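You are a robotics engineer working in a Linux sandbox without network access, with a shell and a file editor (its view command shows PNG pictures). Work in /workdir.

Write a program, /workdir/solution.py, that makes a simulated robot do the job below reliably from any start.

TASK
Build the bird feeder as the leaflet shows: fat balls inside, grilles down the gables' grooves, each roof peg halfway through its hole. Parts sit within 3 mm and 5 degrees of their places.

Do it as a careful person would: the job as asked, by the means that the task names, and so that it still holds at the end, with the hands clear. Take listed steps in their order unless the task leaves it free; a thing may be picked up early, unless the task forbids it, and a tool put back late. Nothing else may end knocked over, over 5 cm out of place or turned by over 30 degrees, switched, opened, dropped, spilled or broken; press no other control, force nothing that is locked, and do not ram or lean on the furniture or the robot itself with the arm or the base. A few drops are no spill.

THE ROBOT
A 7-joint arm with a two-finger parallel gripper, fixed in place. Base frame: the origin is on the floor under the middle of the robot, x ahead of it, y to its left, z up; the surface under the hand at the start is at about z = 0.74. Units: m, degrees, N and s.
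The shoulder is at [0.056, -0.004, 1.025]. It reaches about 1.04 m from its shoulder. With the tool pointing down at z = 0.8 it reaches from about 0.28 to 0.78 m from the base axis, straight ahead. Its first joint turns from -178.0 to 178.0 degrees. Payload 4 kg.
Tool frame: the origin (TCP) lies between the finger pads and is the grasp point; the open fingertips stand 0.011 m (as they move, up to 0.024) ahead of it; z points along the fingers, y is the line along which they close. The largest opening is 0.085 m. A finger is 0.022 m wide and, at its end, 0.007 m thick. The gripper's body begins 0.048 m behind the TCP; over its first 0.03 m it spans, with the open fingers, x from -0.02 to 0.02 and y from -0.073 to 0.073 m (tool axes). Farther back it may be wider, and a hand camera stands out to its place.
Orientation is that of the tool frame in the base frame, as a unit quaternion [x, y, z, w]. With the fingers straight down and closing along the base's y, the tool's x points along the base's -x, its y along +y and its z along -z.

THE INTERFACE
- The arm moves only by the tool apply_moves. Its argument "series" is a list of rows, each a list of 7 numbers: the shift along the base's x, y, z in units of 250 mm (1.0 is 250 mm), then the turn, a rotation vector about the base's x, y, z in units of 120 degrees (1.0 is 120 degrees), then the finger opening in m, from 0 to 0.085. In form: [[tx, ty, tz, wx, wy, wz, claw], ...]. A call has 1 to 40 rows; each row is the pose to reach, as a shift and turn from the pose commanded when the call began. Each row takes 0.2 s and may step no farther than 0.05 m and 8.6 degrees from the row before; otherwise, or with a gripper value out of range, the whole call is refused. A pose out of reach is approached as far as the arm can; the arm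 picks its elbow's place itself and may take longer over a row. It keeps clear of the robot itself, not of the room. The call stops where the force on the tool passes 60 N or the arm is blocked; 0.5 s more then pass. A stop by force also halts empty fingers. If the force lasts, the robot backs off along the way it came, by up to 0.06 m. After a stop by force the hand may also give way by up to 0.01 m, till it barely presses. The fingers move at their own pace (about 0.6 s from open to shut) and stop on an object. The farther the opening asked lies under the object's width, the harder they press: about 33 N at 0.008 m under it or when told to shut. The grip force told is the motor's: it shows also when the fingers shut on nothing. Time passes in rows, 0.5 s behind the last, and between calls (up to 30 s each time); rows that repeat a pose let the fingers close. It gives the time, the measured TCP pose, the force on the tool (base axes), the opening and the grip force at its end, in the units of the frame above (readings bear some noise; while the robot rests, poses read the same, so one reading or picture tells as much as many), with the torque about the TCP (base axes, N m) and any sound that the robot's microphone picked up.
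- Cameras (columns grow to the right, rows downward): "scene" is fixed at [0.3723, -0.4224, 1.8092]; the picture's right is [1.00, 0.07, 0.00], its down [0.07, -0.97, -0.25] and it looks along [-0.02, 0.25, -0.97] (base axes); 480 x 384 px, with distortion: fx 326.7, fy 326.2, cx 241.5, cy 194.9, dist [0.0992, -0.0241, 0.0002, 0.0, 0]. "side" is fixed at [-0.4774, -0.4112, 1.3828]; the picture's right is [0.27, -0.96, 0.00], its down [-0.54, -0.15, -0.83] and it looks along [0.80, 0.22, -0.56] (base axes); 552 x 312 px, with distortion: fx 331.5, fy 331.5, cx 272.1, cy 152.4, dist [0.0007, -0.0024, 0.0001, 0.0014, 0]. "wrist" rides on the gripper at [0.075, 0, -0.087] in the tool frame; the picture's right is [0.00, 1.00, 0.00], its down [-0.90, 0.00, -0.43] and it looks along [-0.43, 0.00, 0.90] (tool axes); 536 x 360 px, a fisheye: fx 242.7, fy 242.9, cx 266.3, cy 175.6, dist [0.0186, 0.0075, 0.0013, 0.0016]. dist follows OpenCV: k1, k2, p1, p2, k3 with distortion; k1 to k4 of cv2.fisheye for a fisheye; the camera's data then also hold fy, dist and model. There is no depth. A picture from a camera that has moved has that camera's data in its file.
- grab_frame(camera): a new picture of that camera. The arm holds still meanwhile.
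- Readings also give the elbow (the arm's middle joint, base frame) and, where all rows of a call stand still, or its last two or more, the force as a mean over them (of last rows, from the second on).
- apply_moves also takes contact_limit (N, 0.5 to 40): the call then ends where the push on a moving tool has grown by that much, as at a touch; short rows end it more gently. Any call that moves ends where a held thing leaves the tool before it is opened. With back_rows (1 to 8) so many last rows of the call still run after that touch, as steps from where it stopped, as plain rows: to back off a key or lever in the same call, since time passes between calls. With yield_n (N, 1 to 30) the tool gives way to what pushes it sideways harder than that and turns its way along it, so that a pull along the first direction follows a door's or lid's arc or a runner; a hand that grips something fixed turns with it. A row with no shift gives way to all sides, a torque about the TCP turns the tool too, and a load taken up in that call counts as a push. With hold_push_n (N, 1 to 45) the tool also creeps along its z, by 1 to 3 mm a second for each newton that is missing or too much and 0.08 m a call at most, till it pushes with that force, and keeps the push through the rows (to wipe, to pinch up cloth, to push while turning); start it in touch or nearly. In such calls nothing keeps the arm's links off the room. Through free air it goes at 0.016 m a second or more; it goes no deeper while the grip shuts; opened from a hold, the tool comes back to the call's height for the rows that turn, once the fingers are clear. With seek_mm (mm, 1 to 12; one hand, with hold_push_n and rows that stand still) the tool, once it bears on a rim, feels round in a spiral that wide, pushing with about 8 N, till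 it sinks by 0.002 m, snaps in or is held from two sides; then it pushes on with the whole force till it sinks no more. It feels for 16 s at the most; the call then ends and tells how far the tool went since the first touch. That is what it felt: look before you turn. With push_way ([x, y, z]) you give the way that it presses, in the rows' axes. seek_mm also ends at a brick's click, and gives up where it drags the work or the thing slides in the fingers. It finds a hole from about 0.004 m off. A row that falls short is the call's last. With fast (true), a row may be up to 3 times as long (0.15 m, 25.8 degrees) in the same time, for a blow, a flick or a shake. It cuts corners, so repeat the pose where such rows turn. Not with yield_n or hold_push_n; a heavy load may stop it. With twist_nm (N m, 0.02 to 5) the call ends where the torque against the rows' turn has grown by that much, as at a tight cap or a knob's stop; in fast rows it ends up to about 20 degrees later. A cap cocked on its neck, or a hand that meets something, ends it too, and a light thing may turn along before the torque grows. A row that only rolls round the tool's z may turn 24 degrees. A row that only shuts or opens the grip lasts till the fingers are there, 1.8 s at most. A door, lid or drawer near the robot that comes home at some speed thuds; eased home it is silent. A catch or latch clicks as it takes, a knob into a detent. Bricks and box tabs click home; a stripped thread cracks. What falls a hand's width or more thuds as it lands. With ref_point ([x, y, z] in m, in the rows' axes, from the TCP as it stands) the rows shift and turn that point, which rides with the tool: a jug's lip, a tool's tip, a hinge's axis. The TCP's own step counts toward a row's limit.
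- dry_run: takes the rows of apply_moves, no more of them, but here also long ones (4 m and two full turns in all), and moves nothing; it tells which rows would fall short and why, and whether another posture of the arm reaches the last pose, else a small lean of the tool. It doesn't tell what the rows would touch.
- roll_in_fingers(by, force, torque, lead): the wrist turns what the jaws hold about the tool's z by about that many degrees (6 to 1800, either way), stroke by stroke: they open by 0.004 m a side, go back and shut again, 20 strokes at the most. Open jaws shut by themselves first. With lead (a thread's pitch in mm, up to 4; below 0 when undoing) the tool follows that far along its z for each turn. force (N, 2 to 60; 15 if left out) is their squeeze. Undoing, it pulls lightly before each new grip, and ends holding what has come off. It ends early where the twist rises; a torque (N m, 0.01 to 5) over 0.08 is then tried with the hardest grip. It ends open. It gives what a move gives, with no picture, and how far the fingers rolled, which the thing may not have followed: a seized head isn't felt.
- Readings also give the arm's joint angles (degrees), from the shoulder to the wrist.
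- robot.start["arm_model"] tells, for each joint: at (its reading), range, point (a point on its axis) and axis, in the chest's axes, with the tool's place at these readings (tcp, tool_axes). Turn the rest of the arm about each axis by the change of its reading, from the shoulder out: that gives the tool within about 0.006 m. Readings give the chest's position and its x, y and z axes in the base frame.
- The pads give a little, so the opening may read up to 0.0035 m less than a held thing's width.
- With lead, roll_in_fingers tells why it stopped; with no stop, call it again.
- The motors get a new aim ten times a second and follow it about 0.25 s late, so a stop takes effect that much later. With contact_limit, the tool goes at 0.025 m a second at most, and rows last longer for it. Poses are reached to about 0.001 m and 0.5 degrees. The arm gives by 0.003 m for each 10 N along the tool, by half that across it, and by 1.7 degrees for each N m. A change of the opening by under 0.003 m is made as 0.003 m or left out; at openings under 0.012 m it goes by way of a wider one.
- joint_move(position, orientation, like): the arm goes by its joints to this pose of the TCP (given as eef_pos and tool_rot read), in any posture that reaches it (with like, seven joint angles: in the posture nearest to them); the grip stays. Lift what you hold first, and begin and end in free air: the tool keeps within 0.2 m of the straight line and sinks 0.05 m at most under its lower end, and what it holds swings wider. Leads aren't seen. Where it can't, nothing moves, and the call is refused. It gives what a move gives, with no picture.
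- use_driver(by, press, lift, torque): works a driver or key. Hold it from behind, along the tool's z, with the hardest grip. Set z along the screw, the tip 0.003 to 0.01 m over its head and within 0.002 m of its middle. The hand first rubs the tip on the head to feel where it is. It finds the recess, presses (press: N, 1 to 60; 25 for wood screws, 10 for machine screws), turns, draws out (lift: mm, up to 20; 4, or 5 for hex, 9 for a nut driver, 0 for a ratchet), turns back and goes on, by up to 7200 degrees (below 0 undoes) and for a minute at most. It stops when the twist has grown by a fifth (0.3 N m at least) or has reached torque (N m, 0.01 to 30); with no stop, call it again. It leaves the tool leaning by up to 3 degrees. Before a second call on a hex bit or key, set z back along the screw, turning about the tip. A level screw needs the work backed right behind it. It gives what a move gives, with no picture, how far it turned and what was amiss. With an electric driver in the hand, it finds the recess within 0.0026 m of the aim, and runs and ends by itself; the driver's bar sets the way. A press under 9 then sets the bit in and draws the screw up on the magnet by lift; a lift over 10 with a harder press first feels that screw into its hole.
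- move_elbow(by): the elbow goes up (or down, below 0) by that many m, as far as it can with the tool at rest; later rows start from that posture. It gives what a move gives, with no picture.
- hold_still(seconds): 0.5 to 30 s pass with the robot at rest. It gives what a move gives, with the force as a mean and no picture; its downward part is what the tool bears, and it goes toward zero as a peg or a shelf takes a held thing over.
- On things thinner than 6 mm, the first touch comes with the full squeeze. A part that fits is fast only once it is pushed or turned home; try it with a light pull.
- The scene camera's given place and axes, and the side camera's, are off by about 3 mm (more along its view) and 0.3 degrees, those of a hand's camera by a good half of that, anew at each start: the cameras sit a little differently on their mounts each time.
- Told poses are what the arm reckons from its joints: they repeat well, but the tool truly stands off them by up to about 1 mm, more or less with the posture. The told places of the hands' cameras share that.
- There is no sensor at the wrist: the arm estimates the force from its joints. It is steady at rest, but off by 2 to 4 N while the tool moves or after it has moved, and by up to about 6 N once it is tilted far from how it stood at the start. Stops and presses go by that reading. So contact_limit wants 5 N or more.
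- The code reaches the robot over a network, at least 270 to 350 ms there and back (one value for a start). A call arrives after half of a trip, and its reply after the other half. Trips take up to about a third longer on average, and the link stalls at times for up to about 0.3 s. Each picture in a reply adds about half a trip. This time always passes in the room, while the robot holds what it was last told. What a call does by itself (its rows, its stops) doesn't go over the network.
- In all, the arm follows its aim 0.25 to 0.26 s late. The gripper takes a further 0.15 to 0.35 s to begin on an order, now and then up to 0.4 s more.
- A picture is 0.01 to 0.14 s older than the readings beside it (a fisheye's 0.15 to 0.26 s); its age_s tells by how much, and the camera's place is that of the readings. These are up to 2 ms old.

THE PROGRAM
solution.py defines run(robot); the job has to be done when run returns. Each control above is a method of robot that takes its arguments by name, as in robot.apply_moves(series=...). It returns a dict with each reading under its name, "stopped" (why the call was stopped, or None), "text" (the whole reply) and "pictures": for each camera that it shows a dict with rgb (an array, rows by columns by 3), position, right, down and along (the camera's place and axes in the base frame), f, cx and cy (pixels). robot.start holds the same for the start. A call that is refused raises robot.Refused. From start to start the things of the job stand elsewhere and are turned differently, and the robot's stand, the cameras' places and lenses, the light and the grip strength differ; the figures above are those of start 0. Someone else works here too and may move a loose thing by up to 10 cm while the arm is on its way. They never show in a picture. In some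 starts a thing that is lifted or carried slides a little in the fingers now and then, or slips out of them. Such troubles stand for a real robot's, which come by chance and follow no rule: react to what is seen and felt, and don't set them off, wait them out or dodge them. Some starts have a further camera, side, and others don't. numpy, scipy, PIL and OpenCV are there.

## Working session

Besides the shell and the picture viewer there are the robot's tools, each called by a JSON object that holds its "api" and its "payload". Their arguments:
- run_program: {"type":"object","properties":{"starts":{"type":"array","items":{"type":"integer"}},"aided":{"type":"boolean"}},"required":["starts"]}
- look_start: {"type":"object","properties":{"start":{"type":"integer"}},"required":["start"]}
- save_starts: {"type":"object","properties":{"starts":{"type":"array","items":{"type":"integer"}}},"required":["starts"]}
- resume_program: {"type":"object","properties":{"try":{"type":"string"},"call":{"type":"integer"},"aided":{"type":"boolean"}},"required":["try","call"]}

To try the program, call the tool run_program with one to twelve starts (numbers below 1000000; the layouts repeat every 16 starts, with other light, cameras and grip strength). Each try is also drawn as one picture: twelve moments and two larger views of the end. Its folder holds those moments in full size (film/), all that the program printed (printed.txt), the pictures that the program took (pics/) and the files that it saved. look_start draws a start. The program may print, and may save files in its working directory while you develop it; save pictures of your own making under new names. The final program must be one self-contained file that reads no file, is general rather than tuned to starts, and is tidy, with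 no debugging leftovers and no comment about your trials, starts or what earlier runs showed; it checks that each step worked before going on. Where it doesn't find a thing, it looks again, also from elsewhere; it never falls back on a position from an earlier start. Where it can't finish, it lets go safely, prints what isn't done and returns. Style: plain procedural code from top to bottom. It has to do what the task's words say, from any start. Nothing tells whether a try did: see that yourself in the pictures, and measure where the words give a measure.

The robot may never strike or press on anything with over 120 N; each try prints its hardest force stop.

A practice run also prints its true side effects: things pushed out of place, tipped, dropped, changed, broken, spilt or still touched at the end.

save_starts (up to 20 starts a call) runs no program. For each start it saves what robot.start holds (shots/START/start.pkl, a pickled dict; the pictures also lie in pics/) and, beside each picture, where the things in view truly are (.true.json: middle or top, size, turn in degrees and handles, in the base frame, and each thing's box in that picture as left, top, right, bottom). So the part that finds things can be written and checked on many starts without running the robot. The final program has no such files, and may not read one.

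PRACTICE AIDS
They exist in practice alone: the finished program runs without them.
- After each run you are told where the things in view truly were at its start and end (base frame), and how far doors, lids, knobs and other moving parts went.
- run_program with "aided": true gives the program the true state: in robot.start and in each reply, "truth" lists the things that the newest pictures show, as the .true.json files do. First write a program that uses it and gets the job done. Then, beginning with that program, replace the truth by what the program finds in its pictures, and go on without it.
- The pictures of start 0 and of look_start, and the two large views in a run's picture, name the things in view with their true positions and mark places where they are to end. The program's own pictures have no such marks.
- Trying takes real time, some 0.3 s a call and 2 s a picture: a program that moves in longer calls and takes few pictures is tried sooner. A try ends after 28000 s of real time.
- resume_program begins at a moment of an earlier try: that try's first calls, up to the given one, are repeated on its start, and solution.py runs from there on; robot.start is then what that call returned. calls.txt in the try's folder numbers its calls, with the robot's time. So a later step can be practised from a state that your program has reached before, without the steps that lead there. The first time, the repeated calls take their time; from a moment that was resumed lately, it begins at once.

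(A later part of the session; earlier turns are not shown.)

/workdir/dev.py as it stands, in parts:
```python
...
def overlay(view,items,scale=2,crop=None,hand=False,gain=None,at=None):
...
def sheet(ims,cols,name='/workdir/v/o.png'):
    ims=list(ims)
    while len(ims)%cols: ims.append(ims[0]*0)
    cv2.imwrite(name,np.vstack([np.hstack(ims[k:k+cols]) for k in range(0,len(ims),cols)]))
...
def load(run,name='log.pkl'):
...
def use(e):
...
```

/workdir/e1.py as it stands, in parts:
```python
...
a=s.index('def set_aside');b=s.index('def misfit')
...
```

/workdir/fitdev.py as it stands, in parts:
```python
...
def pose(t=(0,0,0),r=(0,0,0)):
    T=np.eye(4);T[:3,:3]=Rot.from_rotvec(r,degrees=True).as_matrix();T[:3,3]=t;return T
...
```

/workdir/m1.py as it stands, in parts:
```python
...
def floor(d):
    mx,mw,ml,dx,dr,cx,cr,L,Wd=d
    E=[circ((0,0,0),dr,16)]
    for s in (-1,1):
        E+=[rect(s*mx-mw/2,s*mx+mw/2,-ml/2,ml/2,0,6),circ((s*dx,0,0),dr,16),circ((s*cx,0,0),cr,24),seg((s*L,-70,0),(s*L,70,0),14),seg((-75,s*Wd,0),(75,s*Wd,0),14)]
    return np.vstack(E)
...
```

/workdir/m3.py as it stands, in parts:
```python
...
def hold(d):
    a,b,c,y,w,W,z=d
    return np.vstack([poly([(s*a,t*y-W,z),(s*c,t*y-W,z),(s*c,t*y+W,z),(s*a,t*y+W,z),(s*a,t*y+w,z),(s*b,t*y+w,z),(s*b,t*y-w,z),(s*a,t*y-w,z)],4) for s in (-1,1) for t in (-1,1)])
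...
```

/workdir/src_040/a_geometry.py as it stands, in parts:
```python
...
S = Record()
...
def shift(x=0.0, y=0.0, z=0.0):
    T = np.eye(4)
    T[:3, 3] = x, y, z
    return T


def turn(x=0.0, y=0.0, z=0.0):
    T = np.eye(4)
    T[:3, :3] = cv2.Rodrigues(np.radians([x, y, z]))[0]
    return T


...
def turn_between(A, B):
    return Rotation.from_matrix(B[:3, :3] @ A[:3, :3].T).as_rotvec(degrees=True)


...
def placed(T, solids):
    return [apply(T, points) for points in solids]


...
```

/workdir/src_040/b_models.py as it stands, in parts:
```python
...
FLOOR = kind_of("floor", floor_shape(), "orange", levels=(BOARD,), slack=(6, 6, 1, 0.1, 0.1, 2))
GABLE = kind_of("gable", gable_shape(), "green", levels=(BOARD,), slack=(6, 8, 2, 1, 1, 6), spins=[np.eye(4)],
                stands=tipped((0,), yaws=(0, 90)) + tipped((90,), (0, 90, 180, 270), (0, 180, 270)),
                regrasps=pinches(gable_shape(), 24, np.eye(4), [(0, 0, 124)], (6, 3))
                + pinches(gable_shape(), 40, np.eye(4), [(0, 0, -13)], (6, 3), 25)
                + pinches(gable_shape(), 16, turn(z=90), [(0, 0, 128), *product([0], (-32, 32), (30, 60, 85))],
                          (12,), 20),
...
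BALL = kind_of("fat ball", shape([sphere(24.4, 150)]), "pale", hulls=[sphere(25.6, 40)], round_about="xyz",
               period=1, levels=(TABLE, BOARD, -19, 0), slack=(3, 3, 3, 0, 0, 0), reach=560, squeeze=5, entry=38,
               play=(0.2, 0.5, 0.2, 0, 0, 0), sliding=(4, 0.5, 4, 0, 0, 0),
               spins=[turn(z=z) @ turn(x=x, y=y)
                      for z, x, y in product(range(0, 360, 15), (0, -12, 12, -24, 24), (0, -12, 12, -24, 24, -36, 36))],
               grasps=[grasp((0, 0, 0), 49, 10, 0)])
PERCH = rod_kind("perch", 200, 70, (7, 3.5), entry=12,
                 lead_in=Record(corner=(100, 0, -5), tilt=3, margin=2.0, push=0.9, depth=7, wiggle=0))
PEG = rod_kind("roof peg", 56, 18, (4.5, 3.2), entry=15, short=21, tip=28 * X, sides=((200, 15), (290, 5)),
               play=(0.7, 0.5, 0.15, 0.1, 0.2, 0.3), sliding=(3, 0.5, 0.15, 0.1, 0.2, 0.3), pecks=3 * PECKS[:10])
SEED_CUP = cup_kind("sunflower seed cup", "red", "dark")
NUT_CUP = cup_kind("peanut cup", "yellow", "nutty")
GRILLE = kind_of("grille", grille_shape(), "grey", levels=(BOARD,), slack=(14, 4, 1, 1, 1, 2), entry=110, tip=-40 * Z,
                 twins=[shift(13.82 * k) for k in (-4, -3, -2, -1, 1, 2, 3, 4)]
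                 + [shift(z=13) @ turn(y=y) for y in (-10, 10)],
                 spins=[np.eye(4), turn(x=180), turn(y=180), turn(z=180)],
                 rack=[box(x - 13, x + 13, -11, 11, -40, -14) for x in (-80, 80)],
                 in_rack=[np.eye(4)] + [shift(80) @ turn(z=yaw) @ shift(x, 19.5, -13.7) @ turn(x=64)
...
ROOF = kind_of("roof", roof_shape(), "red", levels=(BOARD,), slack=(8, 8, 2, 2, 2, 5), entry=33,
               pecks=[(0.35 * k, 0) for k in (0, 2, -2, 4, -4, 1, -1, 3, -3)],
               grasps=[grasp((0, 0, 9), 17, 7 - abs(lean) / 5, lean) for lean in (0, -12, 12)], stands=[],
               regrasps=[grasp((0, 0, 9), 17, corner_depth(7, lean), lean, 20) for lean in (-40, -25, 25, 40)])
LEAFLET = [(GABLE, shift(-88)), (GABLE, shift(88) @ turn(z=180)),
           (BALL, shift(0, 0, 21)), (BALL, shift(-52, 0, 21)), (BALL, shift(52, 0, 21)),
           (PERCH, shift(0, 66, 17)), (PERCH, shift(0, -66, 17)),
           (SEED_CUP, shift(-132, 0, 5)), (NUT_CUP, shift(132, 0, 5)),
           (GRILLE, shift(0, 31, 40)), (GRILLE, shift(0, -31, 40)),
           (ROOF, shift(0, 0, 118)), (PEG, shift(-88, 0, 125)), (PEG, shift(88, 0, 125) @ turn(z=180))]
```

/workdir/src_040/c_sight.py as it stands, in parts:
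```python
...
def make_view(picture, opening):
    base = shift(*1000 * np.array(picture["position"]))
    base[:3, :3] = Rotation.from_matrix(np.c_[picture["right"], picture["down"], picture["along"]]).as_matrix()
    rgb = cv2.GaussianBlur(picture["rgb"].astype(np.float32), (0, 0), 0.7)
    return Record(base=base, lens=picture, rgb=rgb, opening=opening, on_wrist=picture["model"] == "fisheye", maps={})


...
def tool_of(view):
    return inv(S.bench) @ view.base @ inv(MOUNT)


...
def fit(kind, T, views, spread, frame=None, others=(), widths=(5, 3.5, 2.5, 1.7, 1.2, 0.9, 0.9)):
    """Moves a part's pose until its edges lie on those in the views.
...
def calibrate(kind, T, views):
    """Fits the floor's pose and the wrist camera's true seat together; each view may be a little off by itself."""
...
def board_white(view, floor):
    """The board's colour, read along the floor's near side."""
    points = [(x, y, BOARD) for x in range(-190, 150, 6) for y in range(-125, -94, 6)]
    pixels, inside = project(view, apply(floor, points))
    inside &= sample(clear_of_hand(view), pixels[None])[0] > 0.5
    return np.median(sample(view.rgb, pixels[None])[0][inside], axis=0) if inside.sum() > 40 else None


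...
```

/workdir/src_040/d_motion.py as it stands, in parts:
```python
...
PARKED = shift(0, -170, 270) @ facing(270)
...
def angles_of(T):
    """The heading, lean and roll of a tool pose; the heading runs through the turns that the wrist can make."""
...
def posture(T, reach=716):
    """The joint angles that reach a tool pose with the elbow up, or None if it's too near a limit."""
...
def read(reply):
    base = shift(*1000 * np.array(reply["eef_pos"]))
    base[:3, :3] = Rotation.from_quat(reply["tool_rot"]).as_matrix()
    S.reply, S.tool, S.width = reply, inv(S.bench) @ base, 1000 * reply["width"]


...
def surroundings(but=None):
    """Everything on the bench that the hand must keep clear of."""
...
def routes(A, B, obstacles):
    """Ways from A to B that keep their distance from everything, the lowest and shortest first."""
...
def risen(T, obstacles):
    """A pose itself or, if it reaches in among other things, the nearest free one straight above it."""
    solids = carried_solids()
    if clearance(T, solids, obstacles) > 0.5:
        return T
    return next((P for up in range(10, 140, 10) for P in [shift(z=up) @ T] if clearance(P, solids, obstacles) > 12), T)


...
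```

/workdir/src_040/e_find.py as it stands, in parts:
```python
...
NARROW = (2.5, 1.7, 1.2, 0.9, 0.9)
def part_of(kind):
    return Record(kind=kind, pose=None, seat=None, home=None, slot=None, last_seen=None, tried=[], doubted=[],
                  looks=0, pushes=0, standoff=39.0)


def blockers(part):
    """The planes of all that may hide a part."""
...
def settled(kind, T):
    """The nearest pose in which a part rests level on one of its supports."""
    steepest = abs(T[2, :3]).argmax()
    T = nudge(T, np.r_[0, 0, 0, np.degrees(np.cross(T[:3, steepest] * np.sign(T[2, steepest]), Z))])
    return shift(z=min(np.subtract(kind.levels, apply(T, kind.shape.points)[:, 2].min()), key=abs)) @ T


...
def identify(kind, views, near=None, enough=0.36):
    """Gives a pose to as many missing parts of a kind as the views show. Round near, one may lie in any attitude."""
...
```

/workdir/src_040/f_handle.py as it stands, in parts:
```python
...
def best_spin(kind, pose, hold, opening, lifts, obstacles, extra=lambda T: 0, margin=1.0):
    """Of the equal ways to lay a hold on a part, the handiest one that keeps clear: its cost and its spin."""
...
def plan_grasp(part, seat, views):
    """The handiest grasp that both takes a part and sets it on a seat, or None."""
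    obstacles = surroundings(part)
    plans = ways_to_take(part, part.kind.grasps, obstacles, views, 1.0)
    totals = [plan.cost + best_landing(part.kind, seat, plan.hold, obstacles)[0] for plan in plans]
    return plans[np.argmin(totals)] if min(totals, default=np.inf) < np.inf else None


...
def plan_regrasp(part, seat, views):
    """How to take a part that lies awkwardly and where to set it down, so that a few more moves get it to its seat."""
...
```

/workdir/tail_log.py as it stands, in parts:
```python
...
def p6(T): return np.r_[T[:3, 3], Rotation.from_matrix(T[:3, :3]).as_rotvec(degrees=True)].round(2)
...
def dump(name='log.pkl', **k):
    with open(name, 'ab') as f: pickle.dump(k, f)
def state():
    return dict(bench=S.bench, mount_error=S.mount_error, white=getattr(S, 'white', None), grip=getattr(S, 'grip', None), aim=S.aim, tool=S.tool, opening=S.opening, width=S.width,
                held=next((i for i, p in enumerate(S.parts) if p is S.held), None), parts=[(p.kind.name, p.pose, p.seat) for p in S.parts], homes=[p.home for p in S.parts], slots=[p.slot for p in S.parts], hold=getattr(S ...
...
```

View /workdir/runs/040_start4014/film.png

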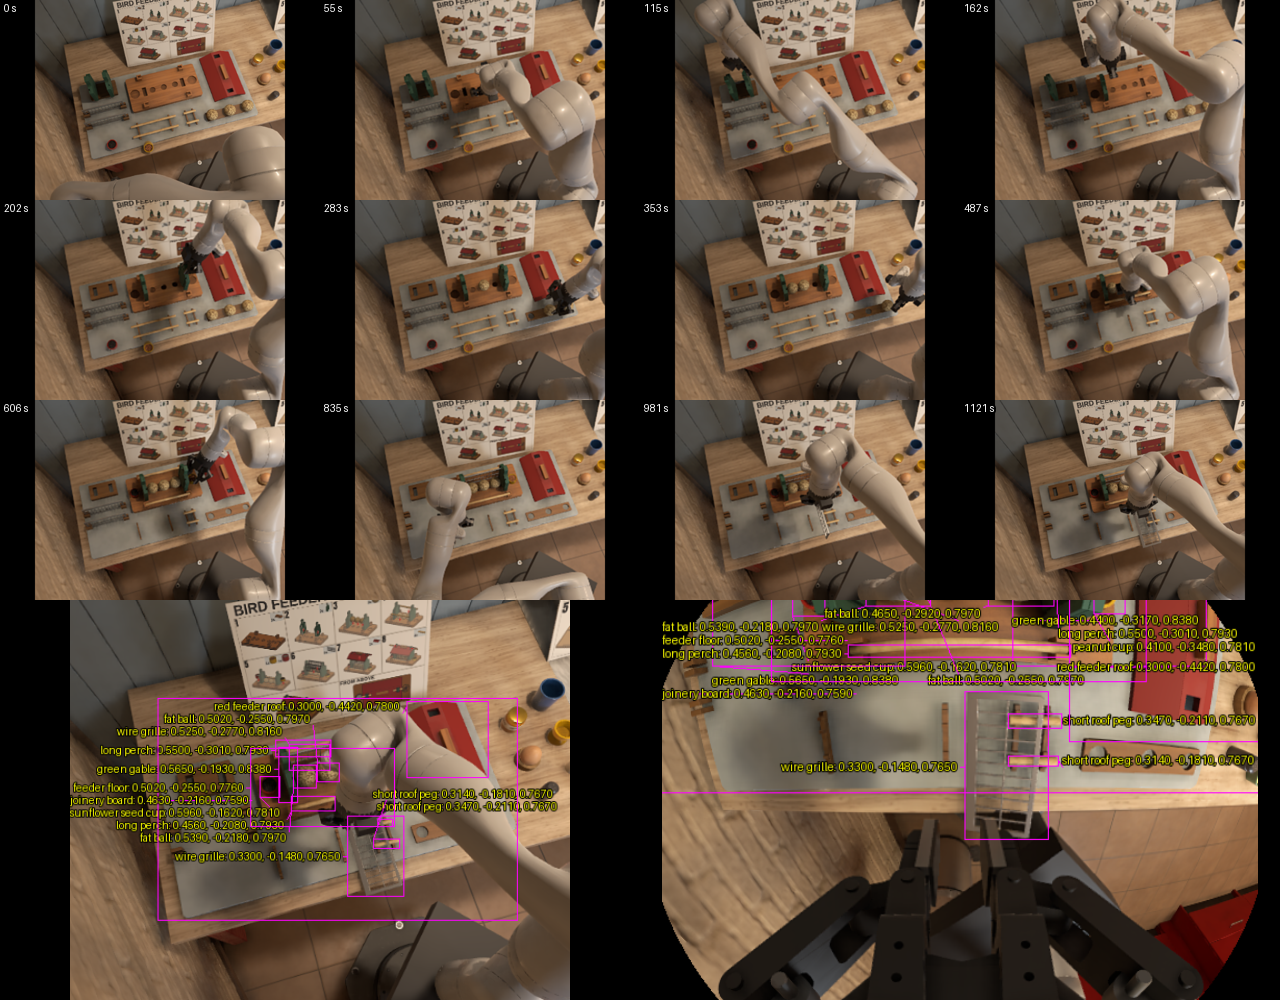

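View /workdir/runs/040_start4015/film.png

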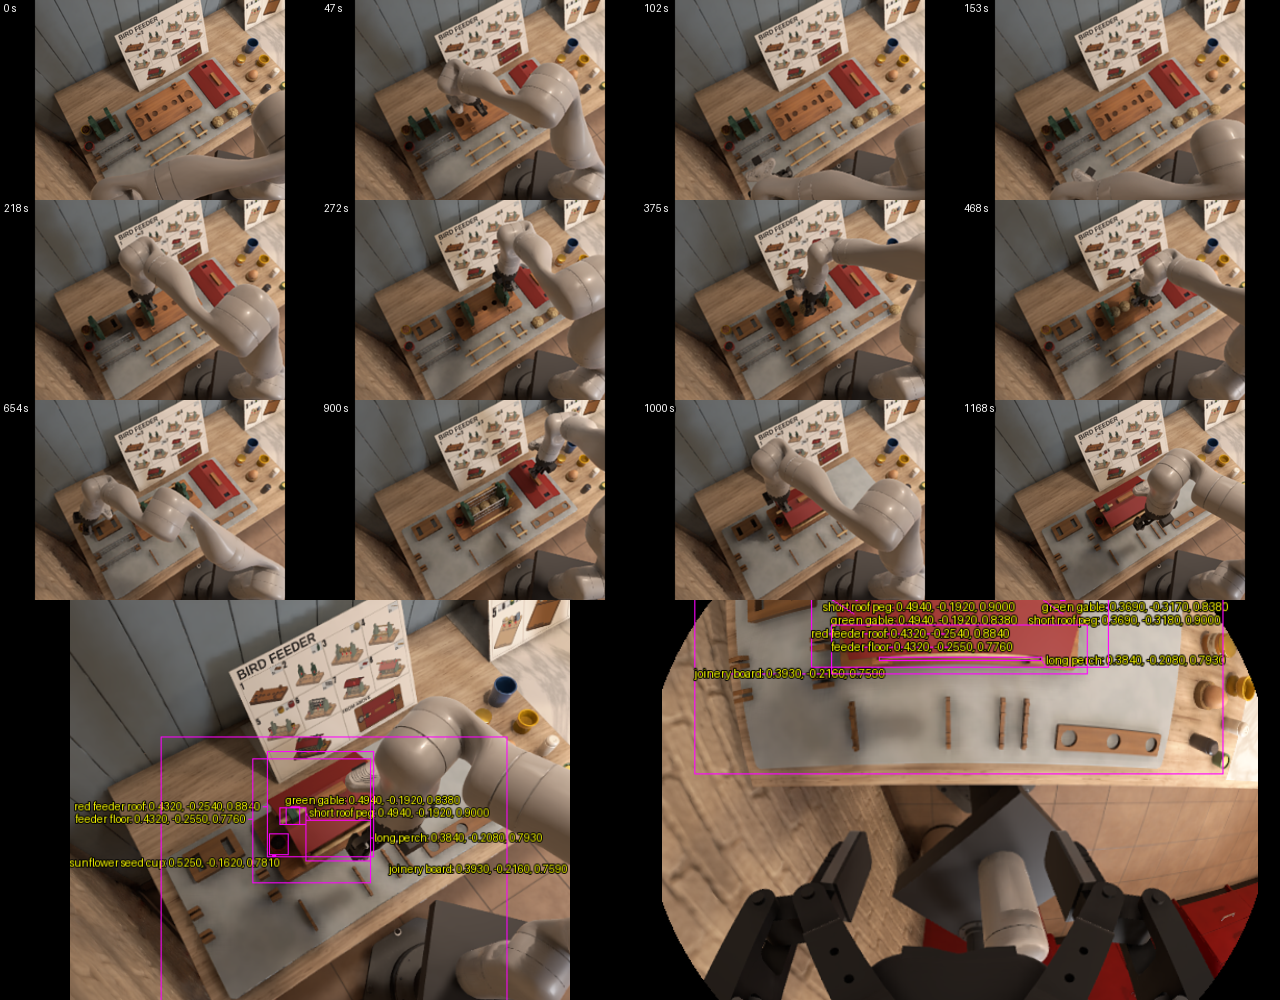

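```bash
cd /workdir; ls runs/040_start4014/pics | grep -c png; cat thumbs.py; tail -n 140 runs/040_start4014/calls.txt | awk '{printf "%s %s %s | ", $1,$2,substr($4,1,5)}'; for s in runs/040_start*; do echo $s $(ls $s/pics | grep -c png); done
```

```text
112
"""thumbs.py RUN first last [cols] [w]: contact sheet of a try's pictures"""
import sys,glob,cv2,numpy as np
d=sorted(glob.glob(f'runs/{sys.argv[1]}'))[-1];F=sorted(glob.glob(d+'/pics/*_wrist.png'))[int(sys.argv[2]):int(sys.argv[3])]
cols=int(sys.argv[4]) if len(sys.argv)>4 else 10;w=int(sys.argv[5]) if len(sys.argv)>5 else 160
ims=[]
for k,f in enumerate(F):
    im=cv2.imread(f)[:300,68:468];im=cv2.resize(im,(w,w*3//4),interpolation=cv2.INTER_AREA)
    t=str(k+int(sys.argv[2]));cv2.putText(im,t,(2,12),0,0.45,(0,0,0),3);cv2.putText(im,t,(2,12),0,0.45,(255,255,255),1);ims.append(im)
while len(ims)%cols: ims.append(ims[0]*0)
cv2.imwrite('v/o.png',np.vstack([np.hstack(ims[k:k+cols]) for k in range(0,len(ims),cols)]))
348 710.6 apply | 349 710.9 grab_ | 350 714.8 apply | 351 715.2 grab_ | 352 719.8 apply | 353 720.1 grab_ | 354 723.2 apply | 355 724.7 apply | 356 725.9 apply | 357 728.0 apply | 358 729.8 apply | 359 731.7 apply | 360 734.5 apply | 361 739.4 apply | 362 741.1 apply | 363 742.7 move_ | 364 743.0 grab_ | 365 747.0 apply | 366 747.3 grab_ | 367 751.2 apply | 368 752.6 move_ | 369 752.9 grab_ | 370 768.8 apply | 371 769.2 grab_ | 372 773.0 apply | 373 773.4 grab_ | 374 779.5 apply | 375 780.9 apply | 376 781.3 grab_ | 377 784.5 apply | 378 786.0 apply | 379 787.2 apply | 380 789.3 apply | 381 792.5 apply | 382 792.9 grab_ | 383 794.6 apply | 384 795.6 apply | 385 800.1 apply | 386 801.6 apply | 387 802.8 apply | 388 805.1 apply | 389 807.2 apply | 390 807.5 grab_ | 391 811.5 apply | 392 811.8 grab_ | 393 817.4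 apply | 394 817.7 grab_ | 395 820.6 apply | 396 822.0 apply | 397 823.3 apply | 398 825.4 apply | 399 830.6 apply | 400 831.7 apply | 401 833.2 apply | 402 835.2 apply | 403 836.2 apply | 404 839.2 apply | 405 840.3 apply | 406 841.7 apply | 407 842.8 apply | 408 843.8 apply | 409 846.9 apply | 410 848.0 apply | 411 849.4 apply | 412 850.4 apply | 413 851.5 apply | 414 854.5 apply | 415 855.6 apply | 416 857.0 apply | 417 858.1 apply | 418 859.1 apply | 419 862.2 apply | 420 863.3 apply | 421 864.7 apply | 422 865.7 apply | 423 866.8 apply | 424 869.9 apply | 425 871.1 apply | 426 872.5 apply | 427 873.6 apply | 428 874.6 apply | 429 877.8 apply | 430 878.9 apply | 431 880.1 apply | 432 881.1 apply | 433 882.2 apply | 434 885.4 apply | 435 886.5 apply | 436 887.7 apply | 437 888.7 apply | 438 889.8 apply | 439 900.0 joint | 440 904.7 apply | 441 909.3 apply | 442 914.3 apply | 443 918.9 apply | 444 923.8 apply | 445 928.4 apply | 446 933.3 apply | 447 937.8 apply | 448 942.9 apply | 449 947.4 apply | 450 952.4 apply | 451 956.9 apply | 452 961.8 apply | 453 966.3 apply | 454 971.2 apply | 455 975.8 apply | 456 980.7 apply | 457 985.2 apply | 458 990.2 apply | 459 994.8 apply | 460 999.7 apply | 461 1004.2 apply | 462 1009.2 apply | 463 1013.8 apply | 464 1018.8 apply | 465 1023.3 apply | 466 1028.3 apply | 467 1032.8 apply | 468 1037.8 apply | 469 1042.3 apply | 470 1047.2 apply | 471 1051.8 apply | 472 1056.7 apply | 473 1061.3 apply | 474 1066.3 apply | 475 1070.8 apply | 476 1075.8 apply | 477 1080.3 apply | 478 1085.3 apply | 479 1089.9 apply | 480 1094.9 apply | 481 1103.3 apply | 482 1108.1 apply | 483 1112.1 apply | 484 1113.6 apply | 485 1114.9 apply | 486 1117.1 apply | 487 1121.2 apply | runs/040_start4012 142
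runs/040_start4013 166
runs/040_start4014 112
runs/040_start4015 158
runs/040_start4016 144
runs/040_start4017 144
runs/040_start4018 145
runs/040_start4019 144
runs/040_start4020 152
runs/040_start4021 170
runs/040_start4022 144
runs/040_start4023 158
```

```bash
cd /workdir; python thumbs.py 040_start4014 91 109 6 260; cp v/o.png v/o1.png; python thumbs.py 040_start4015 143 155 6 260; ls runs/040_start4014/pics | tail -8; sed -n '394,402p' runs/040_start4014/calls.txt; cat runs/040_start4014/printed.txt; cat where.py
```

```text
427_wrist.json
427_wrist.png
435_wrist.json
435_wrist.png
437_wrist.json
437_wrist.png
439_wrist.json
439_wrist.png
394 817.7 s grab_frame
395 820.6 s apply_moves
396 822.0 s apply_moves
397 823.3 s apply_moves
398 825.4 s apply_moves
399 830.6 s apply_moves
400 831.7 s apply_moves
401 833.2 s apply_moves
402 835.2 s apply_moves
Stopped: no free way. Not done: grille, roof, roof peg, roof peg
"""where.py RUN floorx floory yaw: the TCP of each wrist picture in the bench frame, compactly"""
import sys,glob,json,numpy as np
from dev import *
d=sorted(glob.glob(f'runs/{sys.argv[1]}'))[-1];S.bench=shift(float(sys.argv[2]),float(sys.argv[3]),776)@turn(z=float(sys.argv[4]))
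out=[]
for k,f in enumerate(sorted(glob.glob(d+'/pics/*_wrist.json'))):
    p=json.load(open(f));B=shift(*1000*np.array(p['position']));B[:3,:3]=np.c_[p['right'],p['down'],p['along']]
    T=inv(S.bench)@B@inv(MOUNT);out.append(f'{k}:{T[0,3]:.0f},{T[1,3]:.0f},{T[2,3]:.0f}')
print(' '.join(out[int(sys.argv[5]) if len(sys.argv)>5 else 14:]))
```

View /workdir/v/o1.png

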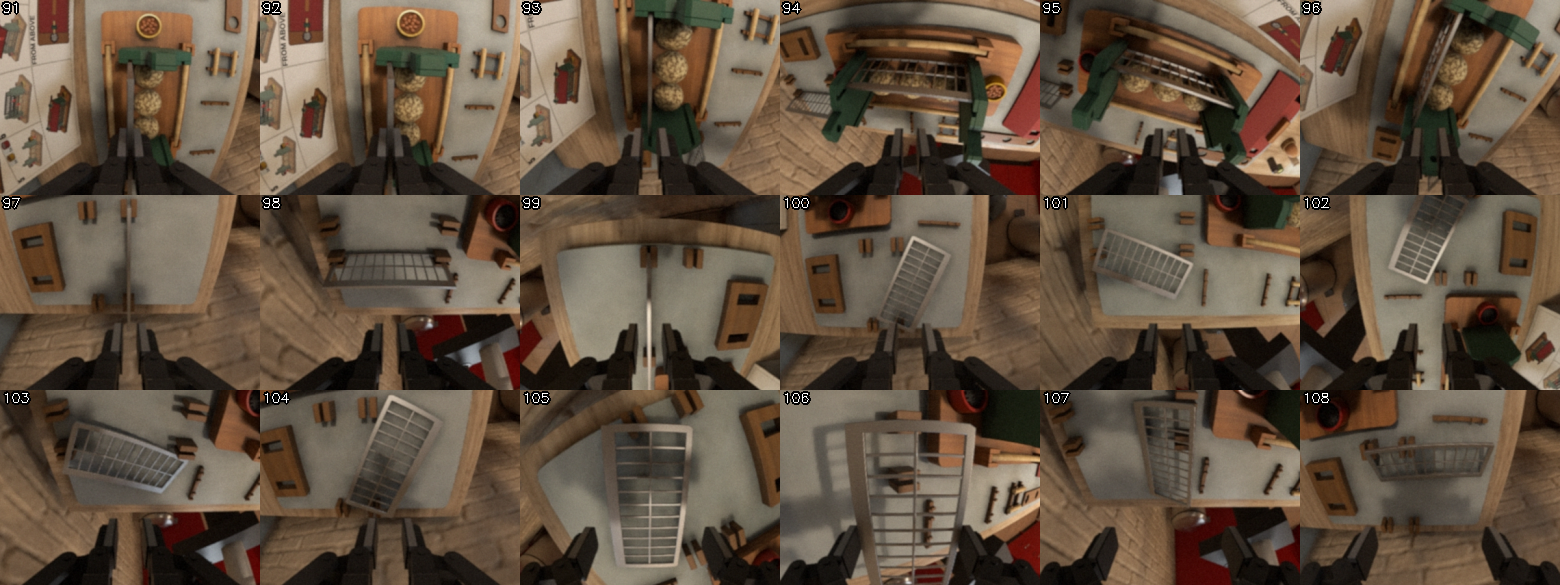

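View /workdir/v/o.png

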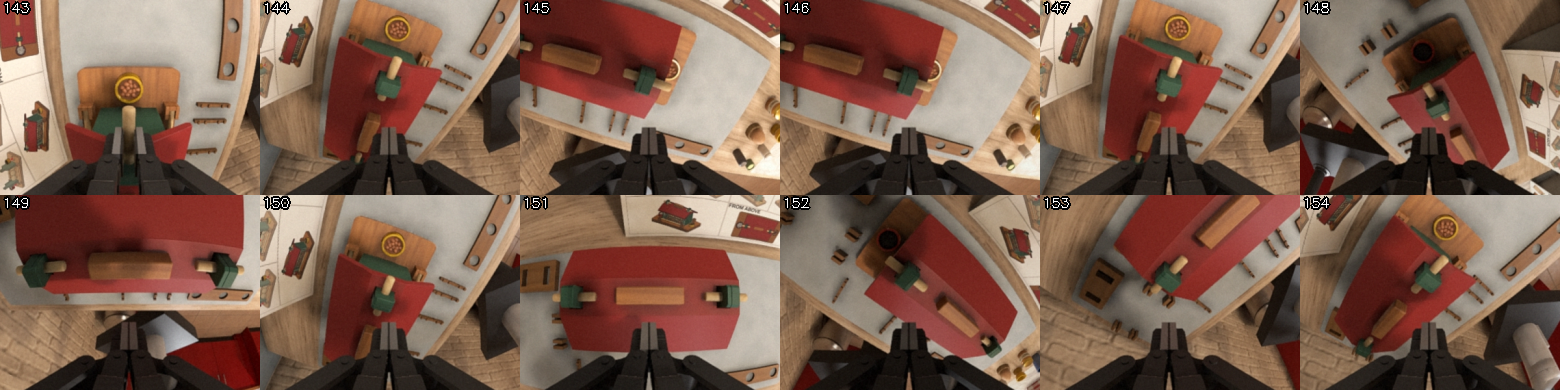

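```bash
cd /workdir; cat src/e_find.py; cat dev.py; cat t_survey2.py | head -40
```

```text
# ---------------------------------------------------------------- finding things

OVERVIEW = [((-60, -90, -10), 200, 180, 0), ((-280, -60, -10), 200, 180, 10), ((-270, -130, -10), 200, 270, -15),
            ((-250, -20, -10), 200, 300, -25), ((0, -170, -10), 170, 270, 0), ((300, -150, -10), 190, 270, 0),
            ((330, -60, -10), 190, 360, 0)]
FLOOR_VIEWS = [((60, 0, 0), 100, 360, 0), ((-40, 0, 0), 100, 360, 15), ((0, 0, 0), 90, 270, -25),
               ((-70, 0, 0), 90, 180, -5), ((50, 0, 0), 110, 180, 30)]
UNEXPLORED = [box(-400, -190, -260, 115, BOARD, 140), box(-400, 560, -260, 115, BOARD, 45)]
NARROW = (2.5, 1.7, 1.2, 0.9, 0.9)


def part_of(kind):
    return Record(kind=kind, pose=None, seat=None, home=None, slot=None, last_seen=None, tried=[], doubted=[],
                  looks=0, pushes=0, standoff=39.0)


def blockers(part):
    """The planes of all that may hide a part."""
    planes = [planes_of(points) for points in S.racks]
    for other in S.parts:
        pose = S.tool @ S.grip if other is S.held else other.pose
        if other is not part and pose is not None:
            planes += moved_planes(pose, other.kind.hull_planes)
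    return planes


def plainest(kind, T):
    """The same pose of a round part, without any turn about its own round axis."""
    if not kind.round_about:
        return T
    x, z = T[:3, 0] if kind.round_about == "x" else X, T[:3, 2] if kind.round_about == "z" else Z
    y = np.cross(z, x) / norm(np.cross(z, x))
    plain = T.copy()
    plain[:3, :3] = np.c_[x, y, np.cross(x, y)] if kind.round_about == "x" else np.c_[np.cross(y, z), y, z]
    return plain


def settled(kind, T):
    """The nearest pose in which a part rests level on one of its supports."""
    steepest = abs(T[2, :3]).argmax()
    T = nudge(T, np.r_[0, 0, 0, np.degrees(np.cross(T[:3, steepest] * np.sign(T[2, steepest]), Z))])
    return shift(z=min(np.subtract(kind.levels, apply(T, kind.shape.points)[:, 2].min()), key=abs)) @ T


def grounded(kind, T):
    """A measured pose, raised so that the part doesn't sink into the table, the board or the floor that it lies on."""
    x, y, z = apply(T, kind.shape.points).T
    ground = np.select([(abs(x) < 158) & (abs(y) < 78), (abs(x) < 368) & (abs(y + 55) < 168)], [0, BOARD], TABLE)
    sunk = ground - z
    return shift(z=max(sunk[sunk < 4].max(initial=0), min(ground.min(), BOARD) - z.min())) @ T


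def middle_of(part):
    return apply(part.pose, part.kind.shape.points.mean(axis=0))


def slack_of(kind, T):
    """How far a first guess of a pose may be off."""
    return kind.slack if abs(T[2, 2]) > 0.998 or "z" in kind.round_about else (6, 6, 6, 7, 7, 7)


def guesses_for(kind, views, others, near):
    """First guesses of where a part lies, each with how its score compares to the best one's.

    A grille shows little from above, so it is also looked for beside the other one."""
    alike = [points for other in others if other.kind.colour == kind.colour
             for points in placed(other.pose, other.kind.hulls)]
    lists = [likely_places(kind, views, [] if kind is GABLE else alike, S.searches > 0)]
    if near is not None and kind is not BALL:
        lists.append(fallen_places(kind, views, alike, near))
    lists += [[(1.0, settled(kind, other.pose) @ shift(y=y)) for y in (-56, 56)]
              for other in others if kind is GRILLE and other.kind is GRILLE and other.seat is None]
    return [(score / places[0][0], T) for places in lists for score, T in places]


def overlap(kind, T, others, solids=()):
    """The share of a part's core at T that lies in other parts or in solids. Pockets in the floor are left free."""
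    taken, points = [planes_of(points) for points in solids], apply(T, kind.shape.points)
    for other in others:
        grow = -6 if other is S.floor else 4 * (other.kind.colour == kind.colour)
        taken += [planes - (0, 0, 0, grow) for planes in moved_planes(other.pose, other.kind.hull_planes)]
    return max([(depth_in(planes, (points + points.mean(axis=0)) / 2) > 0).mean() for planes in taken], default=0)


def identify(kind, views, near=None, enough=0.36):
    """Gives a pose to as many missing parts of a kind as the views show. Round near, one may lie in any attitude."""
    for part in [part for part in S.parts if part.kind is kind and part.pose is None]:
        others = [other for other in S.parts if other.pose is not None and other is not S.held]
        barred, found = S.racks + [LEAFLET_STAND, box(kind.reach, 900, -300, 400, -100, 200)], []
        supports = obstacle_set(sum((placed(other.pose, other.kind.hulls) for other in others), ROOM[:2] + S.racks))
        for score, guess in guesses_for(kind, views, others, near):
            close = sorted([view for view in views if project(view, guess[:3, 3])[1]],
                           key=lambda view: norm(camera_of(view)[:3, 3] - guess[:3, 3]))[:4]
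            pose, support = best_fit(kind, guess, close, blockers(part), slack_of(kind, guess), None, 6, kind.twins)
            lowest = apply(pose, kind.shape.points)[:, 2].min()
            possible = overlap(kind, pose, others, barred) < 0.2 and lowest > TABLE - 8
            possible = possible and clearance(pose, kind.hulls, supports) < 15
            note('   candidate', kind.name, p6(pose), round(score, 2), round(support, 2), possible)
            score /= 1 if near is None else 1 + (norm((pose[:3, 3] - near)[:2]) / 220) ** 2
            score *= 0.3 ** sum(norm((pose - doubted)[:3, 3]) < 15 for doubted in part.doubted)
            if possible and support > enough:
                found.append((support * np.sqrt(score), plainest(kind, pose)))
        if not found:
            return
        part.pose = max(found, key=lambda entry: entry[0])[1]
        note('found', kind.name, p6(part.pose), off(kind, part.pose))


def set_bench(T):
    """Moves the bench frame to the level pose nearest to T."""
    level = shift(*T[:2, 3]) @ turn(z=bearing(T[:3, 0]))
    S.bench, S.aim, S.tool = S.bench @ level, inv(level) @ S.aim, inv(level) @ S.tool


def find_floor():
    """Takes the hand over the feeder's floor and puts the bench frame there."""
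    views = [make_view(picture, S.width) for picture in S.robot.start["pictures"].values()]
    for attempt in range(4):
        set_bench(floor_guesses(views)[0] if attempt == 0 else inv(S.bench) @ shift(z=776) @ floor_guesses(views)[0])
        over = shift(0, -120, 250) @ facing(270)
        lifted = shift(z=max(0, 250 - S.aim[2, 3])) @ S.aim
        if posture(over) and not move(lifted, shift(*over[:3, 3] - lifted[:3, 3]) @ lifted):
            swing_to(over)
            view = look()
            S.white = board_white(view, np.eye(4))
            if S.white is not None:
                pose, support = fit(FLOOR, np.eye(4), [view], (15, 15, 4, 0.1, 0.1, 4),
                                    widths=(12, 9, 7, 5, 3.5, 2.5, 1.7, 1.2, 0.9))
                note('floor', p6(pose), support)
                if support > 0.5:
                    set_bench(pose)
                    return view
        S.bench, S.aim = shift(z=776), inv(shift(z=776)) @ S.bench @ S.aim
        move(shift(y=(120, -240, 120, 0)[attempt], z=40) @ S.aim)
        views = [look(), look("scene")]
    raise Trouble("the feeder's floor wasn't found")


def survey():
    """Looks over the whole bench, learns how the wrist camera sits and finds the parts."""
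    views = [find_floor()] + [look_at(*entry) for entry in OVERVIEW + FLOOR_VIEWS]
    S.floor.pose = S.floor_measured = calibrate(FLOOR, np.eye(4), views)
    note('calibrated', p6(S.floor.pose), p6(S.mount_error))
    for kind in (ROOF, GABLE, GRILLE, PERCH, BALL, PEG, SEED_CUP, NUT_CUP):
        identify(kind, views[:1 + len(OVERVIEW)])
        if missing(kind):
            search(kind)
        for part in S.parts:
            if part.kind is kind and part.pose is not None:
                part.slot = settled(kind, part.pose)
                S.racks += placed(part.slot, kind.rack)
    S.unexplored = []


def missing(kind):
    return sum(part.kind is kind and part.pose is None for part in S.parts)


def search(kind, near=None):
    """Looks for missing parts of a kind: first round a place, if one is given, then over the whole bench."""
    before = missing(kind)
    rounds = [[((near[0], near[1], -10), 190, heading, 0) for heading in (180, 270, 360)]] if near is not None else []
    rounds += [OVERVIEW, [((x, y, -10), 190, heading, lean) for x, y, heading, lean in (
        (330, 20, 180, 0), (400, -150, 300, 0), (100, -180, 200, 0), (0, 60, 270, 0), (-150, -190, 340, 0),
        (-330, -180, 200, 0), (-340, 40, 270, -10), (-340, 40, 180, 0))]]
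    for places, enough in zip(rounds, (0.52, 0.45, 0.36)[-len(rounds):]):
        S.searches += 1
        identify(kind, [look_at(*entry) for entry in places], near, enough)
        if missing(kind) < before:
            return


def locate(part, expected=None):
    """Measures a part from two sides. It counts as level, or as expected, unless it clearly isn't."""
    kind, others = part.kind, blockers(part)
    sides = np.add(kind.sides, ((0, 0), (20, 0), (-20, 8))[part.looks % 3])
    sides, part.looks = sorted(sides, key=lambda side: abs(side[0] - angles_of(S.aim)[0])), part.looks + 1
    distance = 60 + 0.4 * np.ptp(kind.shape.points, axis=0).max()
    views = [look_at(middle_of(part), distance, *side, blockers=others) for side in sides]
    slack, twins = (slack_of(kind, part.pose), kind.twins) if expected is None else (np.minimum(kind.slack, 2.5), ())
    pose = best_fit(kind, part.pose, views, others, slack, twins=twins)[0]
    pose, support = fit(kind, pose, views, np.add(slack, 0.02), pose, others, NARROW)
    expected = settled(kind, plainest(kind, pose)) if expected is None else expected
    plain, nearly = fit(kind, expected, views, (1.5, 1.5, 1, 0.05, 0.05, 1), None, others, NARROW)
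    note('   loose', p6(pose), round(support, 2), 'plain', round(nearly, 2))
    if nearly > 0.88 * support:
        pose, support = plain, nearly
    latest = fit(kind, pose, views[-1:], (1, 1, 1, 0.3, 0.3, 0.3), None, others, NARROW)[1]
    note('located', kind.name, p6(pose), round(support, 2), round(latest, 2), off(kind, pose))
    alike = [other for other in S.parts if other.kind is kind and other is not part and other.seat is not None]
    if support < 0.38 or 0 < latest < 0.25 or overlap(kind, pose, alike) > 0.2:
        lose(part, f"the {kind.name} isn't where it was")
    pose = pose if part.seat is not None else grounded(kind, pose)
    part.pose = grooves_forward(pose, views, others) if kind is GABLE else plainest(kind, pose)
    return views


def lose(part, why):
    """Gives up a part's pose, so that it is looked for anew."""
    part.doubted.append(part.pose)
    part.pose, part.seat, part.last_seen = None, None, part.pose[:3, 3]
    raise Trouble(why)
import sys,pickle,glob,time,json,os
for f in sorted(glob.glob('/workdir/src/*.py'))+['/workdir/tail_log.py']: exec(compile(open(f).read(),f,'exec'))
def note(*a): print(*a)
def overlay(view,items,scale=2,crop=None,hand=False,gain=None,at=None):
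    g=gain or 150/S.white.mean()
    im=cv2.resize(np.clip(view.lens['rgb'][...,::-1]*float(g),0,255).astype(np.uint8),None,fx=scale,fy=scale,interpolation=cv2.INTER_CUBIC)
    P=lambda u:tuple(np.round((u*scale+(scale-1)/2)*8).astype(int))
    allp=[]
    for it in items:
        kind,T=it[:2];others=it[2] if len(it)>2 else []
        e,o=visible_edges(kind,T,view,others)
        if not len(e): continue
        pts,gain_,off,tr=match_edges(kind,T,view,e,o,1.0);uv=project(view,pts)[0];allp.append(uv)
        for u,w in zip(uv,tr): cv2.circle(im,P(u),9,(0,255,255) if w>.4 else (255,0,255),-1,cv2.LINE_AA,3)
    if hand:
        for s in finger_solids(view.opening)+PALM[:1]:
            e=shape([s]).edges;uv,ok=project(view,apply(tool_of(view),e[:,:3]))
            for u in uv[ok]: cv2.circle(im,P(u),8,(255,255,0),-1,cv2.LINE_AA,3)
    if crop:
        c=(np.vstack(allp).min(0)+np.vstack(allp).max(0))/2*scale if allp else np.array(im.shape[1::-1])/2
        if at is not None: c=project(view,np.array([at],float))[0][0]*scale
        im=cv2.getRectSubPix(im,crop,tuple(map(float,c.round())))
    return im
def sheet(ims,cols,name='/workdir/v/o.png'):
    ims=list(ims)
    while len(ims)%cols: ims.append(ims[0]*0)
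    cv2.imwrite(name,np.vstack([np.hstack(ims[k:k+cols]) for k in range(0,len(ims),cols)]))
def label(im,t): cv2.putText(im,t,(4,16),0,0.5,(0,0,0),3);cv2.putText(im,t,(4,16),0,0.5,(255,255,255),1);return im
def load(run,name='log.pkl'):
    d=sorted(glob.glob(f'/workdir/runs/{run}'))[-1];out=[]
    with open(d+'/'+name,'rb') as f:
        while True:
            try: e=pickle.load(f)
            except EOFError: break
            if 'pic' in e:
                p=dict(e['pic']);p['rgb']=cv2.imdecode(p['rgb'],1);e['view']=make_view(p,e.get('width',e['opening']))
            out.append(e)
    return out
def use(e):
    S.bench,S.mount_error,S.white=e['bench'],e['mount_error'],e['white'];LOG.last=e.get('truth')
    if 'aim' in e:
        S.parts=[part_of(KINDS[n]) for n,_,_ in e['parts']]
        for p,(_,P,s) in zip(S.parts,e['parts']): p.pose,p.seat=P,s
        S.unexplored=[];S.hold=e.get('hold')
        for p,h in zip(S.parts,e.get('slots') or []): p.slot=h
        S.floor=S.parts[0];S.held=None if e['held'] is None else S.parts[e['held']]
        S.racks,S.grip,S.aim,S.tool,S.opening,S.width=e['racks'],e['grip'],e['aim'],e['tool'],e['opening'],e['width']
def show(e,scale=1,only=None,**k):
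    use(e)
    items=[(p.kind,S.tool@S.grip if p is S.held else p.pose,blockers(p)) for p in S.parts if p.pose is not None and (only is None or p.kind in only)]
    return overlay(e['view'],items,scale,**k)
def local_truth(T):
    out=[]
    for t in T or []:
        P=inv(S.bench)@shift(*np.array(t['centre'])*1000)@turn(z=t['yaw']);out.append((t['name'],P,t.get('tilt',0)))
    return out
"""survey on logged pictures; prints misses and the weakest supports. usage: t_survey2.py PART(0/1) VARIANT..."""
import sys
exec(open('dev.py').read())
def first(d,n):
    out=[]
    with open(d+'/log.pkl','rb') as f:
        while len(out)<n:
            e=pickle.load(f)
            if 'pic' in e:
                p=dict(e['pic']);p['rgb']=cv2.imdecode(p['rgb'],1);e['view']=make_view(p,e['width']);out.append(e)
    return out
C=[]
def note(*a):
    if 'candidate' in a[0]: C.append(a[1:])
runs=[d for d in sorted(glob.glob('runs/0[23]*')) if d[5:8] in '022 023 024 025 026 027 028 030' and os.path.exists(d+'/log.pkl')]
for v in sys.argv[2:]: exec(v)
for d in runs[int(sys.argv[1])::2]:
    L=first(d,16);use(L[15]);V=[e['view'] for e in L[:8]]
    LOG.last=[t for e in L[:13] for t in e['truth'] or []]
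    known=[(p.kind,p.pose) for p in S.parts if p.pose is not None];floor=S.floor.pose
    if floor is None: print(d,'skip');continue
    S.floor,S.held=part_of(FLOOR),None;S.parts=[S.floor]+[part_of(k) for k,_ in LEAFLET];S.searches=0
    S.floor.pose=floor;S.racks=[];t=time.time();o=[]
    for kind in (ROOF, GABLE, GRILLE, PERCH, BALL, PEG, SEED_CUP, NUT_CUP):
        C.clear();identify(kind,V)
        for p in S.parts:
            if p.kind is not kind: continue
            if p.pose is None: o.append(kind.name+':MISSED');continue
            S.racks+=placed(settled(kind,p.pose),kind.rack)
            P=true_of(kind,p.pose)[0]
            if P is None: P=min([T for k,T in known if k is kind],key=lambda T:norm((T-p.pose)[:3,3]),default=p.pose)
            e=norm((P-p.pose)[:3,3]);s=max(c[3] for c in C if norm(c[1][:3]-p.pose[:3,3])<0.1)
            if e>6 or s<0.45: o.append(f'{kind.name}:{e:.0f}mm/{s}')
    print(d[5:],f'{time.time()-t:.0f}s',' '.join(o),flush=True)
```

```bash
cd /workdir; cat > t_4014.py <<'E'
exec(open('dev.py').read())
import base64
d='runs/040_start4014'
F=sorted(glob.glob(d+'/pics/*_wrist.json'))
def pic(k,width=85):
    p=json.load(open(F[k]));p['rgb']=cv2.imread(F[k][:-4]+'png')[...,::-1].copy();return make_view(p,width)
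S.bench=shift(502,-255,776)@turn(z=-135);S.mount_error=np.eye(4)
S.floor,S.held,S.racks,S.unexplored,S.searches=part_of(FLOOR),None,[],[],0
S.parts=[S.floor]+[part_of(k) for k,_ in LEAFLET]
print([os.path.basename(f) for f in F[:3]], [os.path.basename(f) for f in F[-4:]])
V=[pic(k) for k in range(1,14)]
S.white=board_white(V[0],np.eye(4))
S.floor.pose=S.floor_measured=calibrate(FLOOR,np.eye(4),V)
print(p6(S.floor.pose),p6(S.mount_error))
def note(*a):
    if 'candidate' not in a[0]: print(*a)
for kind in (ROOF, GABLE, GRILLE, PERCH, BALL, PEG, SEED_CUP, NUT_CUP):
    identify(kind,V[:8])
    for p in S.parts:
        if p.kind is kind and p.pose is not None:
            p.slot=settled(kind,p.pose);S.racks+=placed(p.slot,kind.rack)
for p,(k,seat) in list(zip(S.parts[1:],LEAFLET))[:10]: p.seat=seat;p.pose=S.floor.pose@seat
g=S.parts[11];g.pose=None
identify(GRILLE,[pic(107,70),pic(108,70)],np.array([-250,-70,0.]))
for k in range(103,len(F)):
    T=tool_of(pic(k));print(k,p6(T)[:3],angles_of(T))
views=[pic(107,70),pic(108,70)]
g.pose=fit(GRILLE,g.pose,views,(3,3,3,3,3,3),None,blockers(g),NARROW)[0];print(p6(g.pose))
S.width=S.opening=70;S.aim=S.tool=tool_of(views[1])
pickle.dump(state(),open('s4014.pkl','wb'))
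sheet([overlay(v,[(GRILLE,g.pose)],1) for v in views],2)
E
python t_4014.py
```

```text
['000_wrist.json', '004_wrist.json', '006_wrist.json'] ['427_wrist.json', '435_wrist.json', '437_wrist.json', '439_wrist.json']
[ 0.33 -0.01 -0.15  0.08 -0.04 -0.09] [-0.8   0.44 -0.17 -0.05  0.16  0.03]
found roof [275.57  -9.84  14.19   0.32   0.58  89.85] 
found gable [-230.12   59.86   -5.15    0.17   -0.51  179.87] 
found gable [-300.61   60.07   -5.62   -0.75    0.32 -179.9 ] 
found grille [-273.34  -90.51   16.79   -0.48    0.01    0.06] 
found grille [-273.58  -34.52   15.49    0.63   -0.01   -0.12] 
found perch [ -84.74 -185.31   -8.27   -0.     -0.19   -0.06] 
found perch [ -84.46 -140.52   -9.34   -0.      0.36    0.07] 
found fat ball [ 164.98 -179.95    5.54    0.      0.      0.  ] 
found fat ball [ 324.73 -179.83    6.19    0.      0.      0.  ] 
found fat ball [ 244.77 -179.66    6.15    0.      0.      0.  ] 
found roof peg [  78.36 -185.81   -9.74   -0.      0.3     0.22] 
found roof peg [  78.58 -140.34   -9.81   -1.27   -0.01 -179.33] 
found sunflower seed cup [-275.14 -192.32   -9.54   -0.58    0.04   -0.  ] 
found peanut cup [-133.02 -238.22  -15.44   33.67   -1.18   -0.36] 
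found grille [-217.22 -120.32   -3.24   46.13   49.29   83.12] 
103 [-269.    -92.64  122.7 ] [269.99  24.82   0.17]
104 [-270.   -114.24  124.65] [179.8   15.13   0.13]
105 [-263.05 -118.66   46.46] [334.99  -8.68   1.41]
106 [-217.84 -119.87   51.82] [270.1   -0.02  26.09]
107 [-212.58  -97.64  133.24] [269.88  24.79   0.05]
108 [-213.89 -119.75  134.7 ] [179.5   15.04   0.07]
109 [-142.63 -143.56   38.86] [93.19 -0.5  60.74]
[-217.32 -120.34   -3.21   46.06   49.32   83.18]
```

```bash
cd /workdir; cat > t_4014b.py <<'E'
exec(open('dev.py').read())
e=pickle.load(open('s4014.pkl','rb'));use(e);S.floor_measured=S.floor.pose;S.searches=1
g=S.parts[11];seat=LEAFLET[10][1]
print(plan_grasp(g,seat,[]))
plan,stand=plan_regrasp(g,seat,[])
T=g.pose@plan.spin@plan.hold.tool
print(p6(T),angles_of(T),np.round(posture(T)),p6(stand),angles_of(stand@plan.hold.tool),np.round(posture(stand@plan.hold.tool)))
obstacles=surroundings()
path=next(routes(risen(S.aim,obstacles),risen(T@shift(z=-45),obstacles),obstacles))
def J(P):
    q=posture(P,728);return None if q is None else np.round(q)
print('to grasp')
for P in path[::2]: print(p6(P)[:3].round(),angles_of(P).round(),J(P))
S.held,S.hold,S.grip,S.width=g,plan.hold,inv(plan.hold.tool),4
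A=shift(z=35)@T;B=shift(z=40)@stand@inv(S.grip);obstacles=surroundings()
A,B=risen(A,obstacles),risen(B,obstacles)
for path in islice(routes(A,B,obstacles),1):
    print('to stand')
    for P in path[::2]: print(p6(P)[:3].round(),angles_of(P).round(),J(P))
high=shift(z=60)@PARKED
for home in (g.pose@plan.spin,stand):
    g.home=home;hold=S.hold.tool
    S.aim=high
    spin = best_spin(g.kind, g.home, hold, min(85, S.hold.width + 7), [34 * Z], surroundings(),lambda T: 0.2 * norm(turn_between(T, S.aim)))[1]
    P=(g.home if spin is None else g.home@spin)@hold;above=risen(shift(z=34)@P,obstacles)
    print(spin is None,angles_of(above),J(above),any(routes(high,above,obstacles)),any(routes(PARKED,above,obstacles)))
E
python t_4014b.py
```

```text
namespace(cost=np.float64(31.09190122633908), hold=namespace(tool=array([[ 1.  , -0.  , -0.  , 28.  ],
       [-0.  , -1.  ,  0.  , -0.  ],
       [-0.  ,  0.  , -1.  , 38.36],
       [ 0.  ,  0.  ,  0.  ,  1.  ]]), width=4, cost=0.0), spin=array([[-1., -0.,  0.,  0.],
       [ 0., -1.,  0.,  0.],
       [ 0.,  0.,  1.,  0.],
       [ 0.,  0.,  0.,  1.]]), opening=20)
regrasp 117 10 15 42
[-182.32 -146.31   15.66   91.82  -87.31  -50.84] [452.88  -0.55  60.9 ] [-38.  57.   0. 121. -92.  61. -93.] [-273.58  -34.52   16.     -0.     -0.    179.88] [359.88   0.     0.  ] [-2. 55.  0. 59.  0. 66. 46.]
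to grasp
[-206. -123.  123.] [169.  13.   7.] [ -11.   32.    0.   95.  -19.   51. -123.]
[-189. -128.  101.] [149.  10.  21.] [ -18.   36.    0.   94.  -28.   56. -131.]
[-172. -134.   77.] [128.   6.  36.] [ -27.   40.    0.  100.  -44.   57. -129.]
[-168. -136.   72.] [123.   5.  40.] [ -30.   41.    0.  103.  -49.   56. -126.]
[-160. -138.   60.] [113.   3.  47.] [ -35.   44.    0.  109.  -60.   56. -119.]
[-151. -141.   49.] [103.   1.  54.] [ -39.   48.    0.  115.  -72.   57. -109.]
[-143. -144.   38.] [93. -1. 61.] [-44.  53.   0. 122. -85.  61. -96.]
to stand
[-190. -139.   67.] [447.  -0.  47.] None
[-201. -129.   92.] [438.  -0.  28.] None
[-213. -118.  116.] [429.  -0.  12.] [ -6.  29.   0.  99. -10.  41. 127.]
[-224. -107.  141.] [420.  -0.   0.] [ -2.  35.   0.  81.   0.  63. 108.]
[-246.  -87.  149.] [404.  -0.   0.] [-2. 39.  0. 73.  0. 68. 91.]
[-267.  -66.  143.] [387.  -0.   3.] [-1. 41.  0. 71.  1. 66. 72.]
[-283.  -52.  122.] [375.  -0.   5.] [-0. 44.  0. 69.  3. 62. 59.]
[-294.  -42.  105.] [366.  -0.   3.] [-1. 48.  0. 63.  2. 66. 51.]
[-302.  -34.   94.] [360.   0.   0.] [-2. 52.  0. 56.  0. 71. 46.]
False [452.88  -0.55  60.9 ] [-38.  51.   0. 122. -90.  61. -98.] False False
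False [359.88   0.     0.  ] [-2. 53.  0. 57.  0. 70. 46.] True True
```

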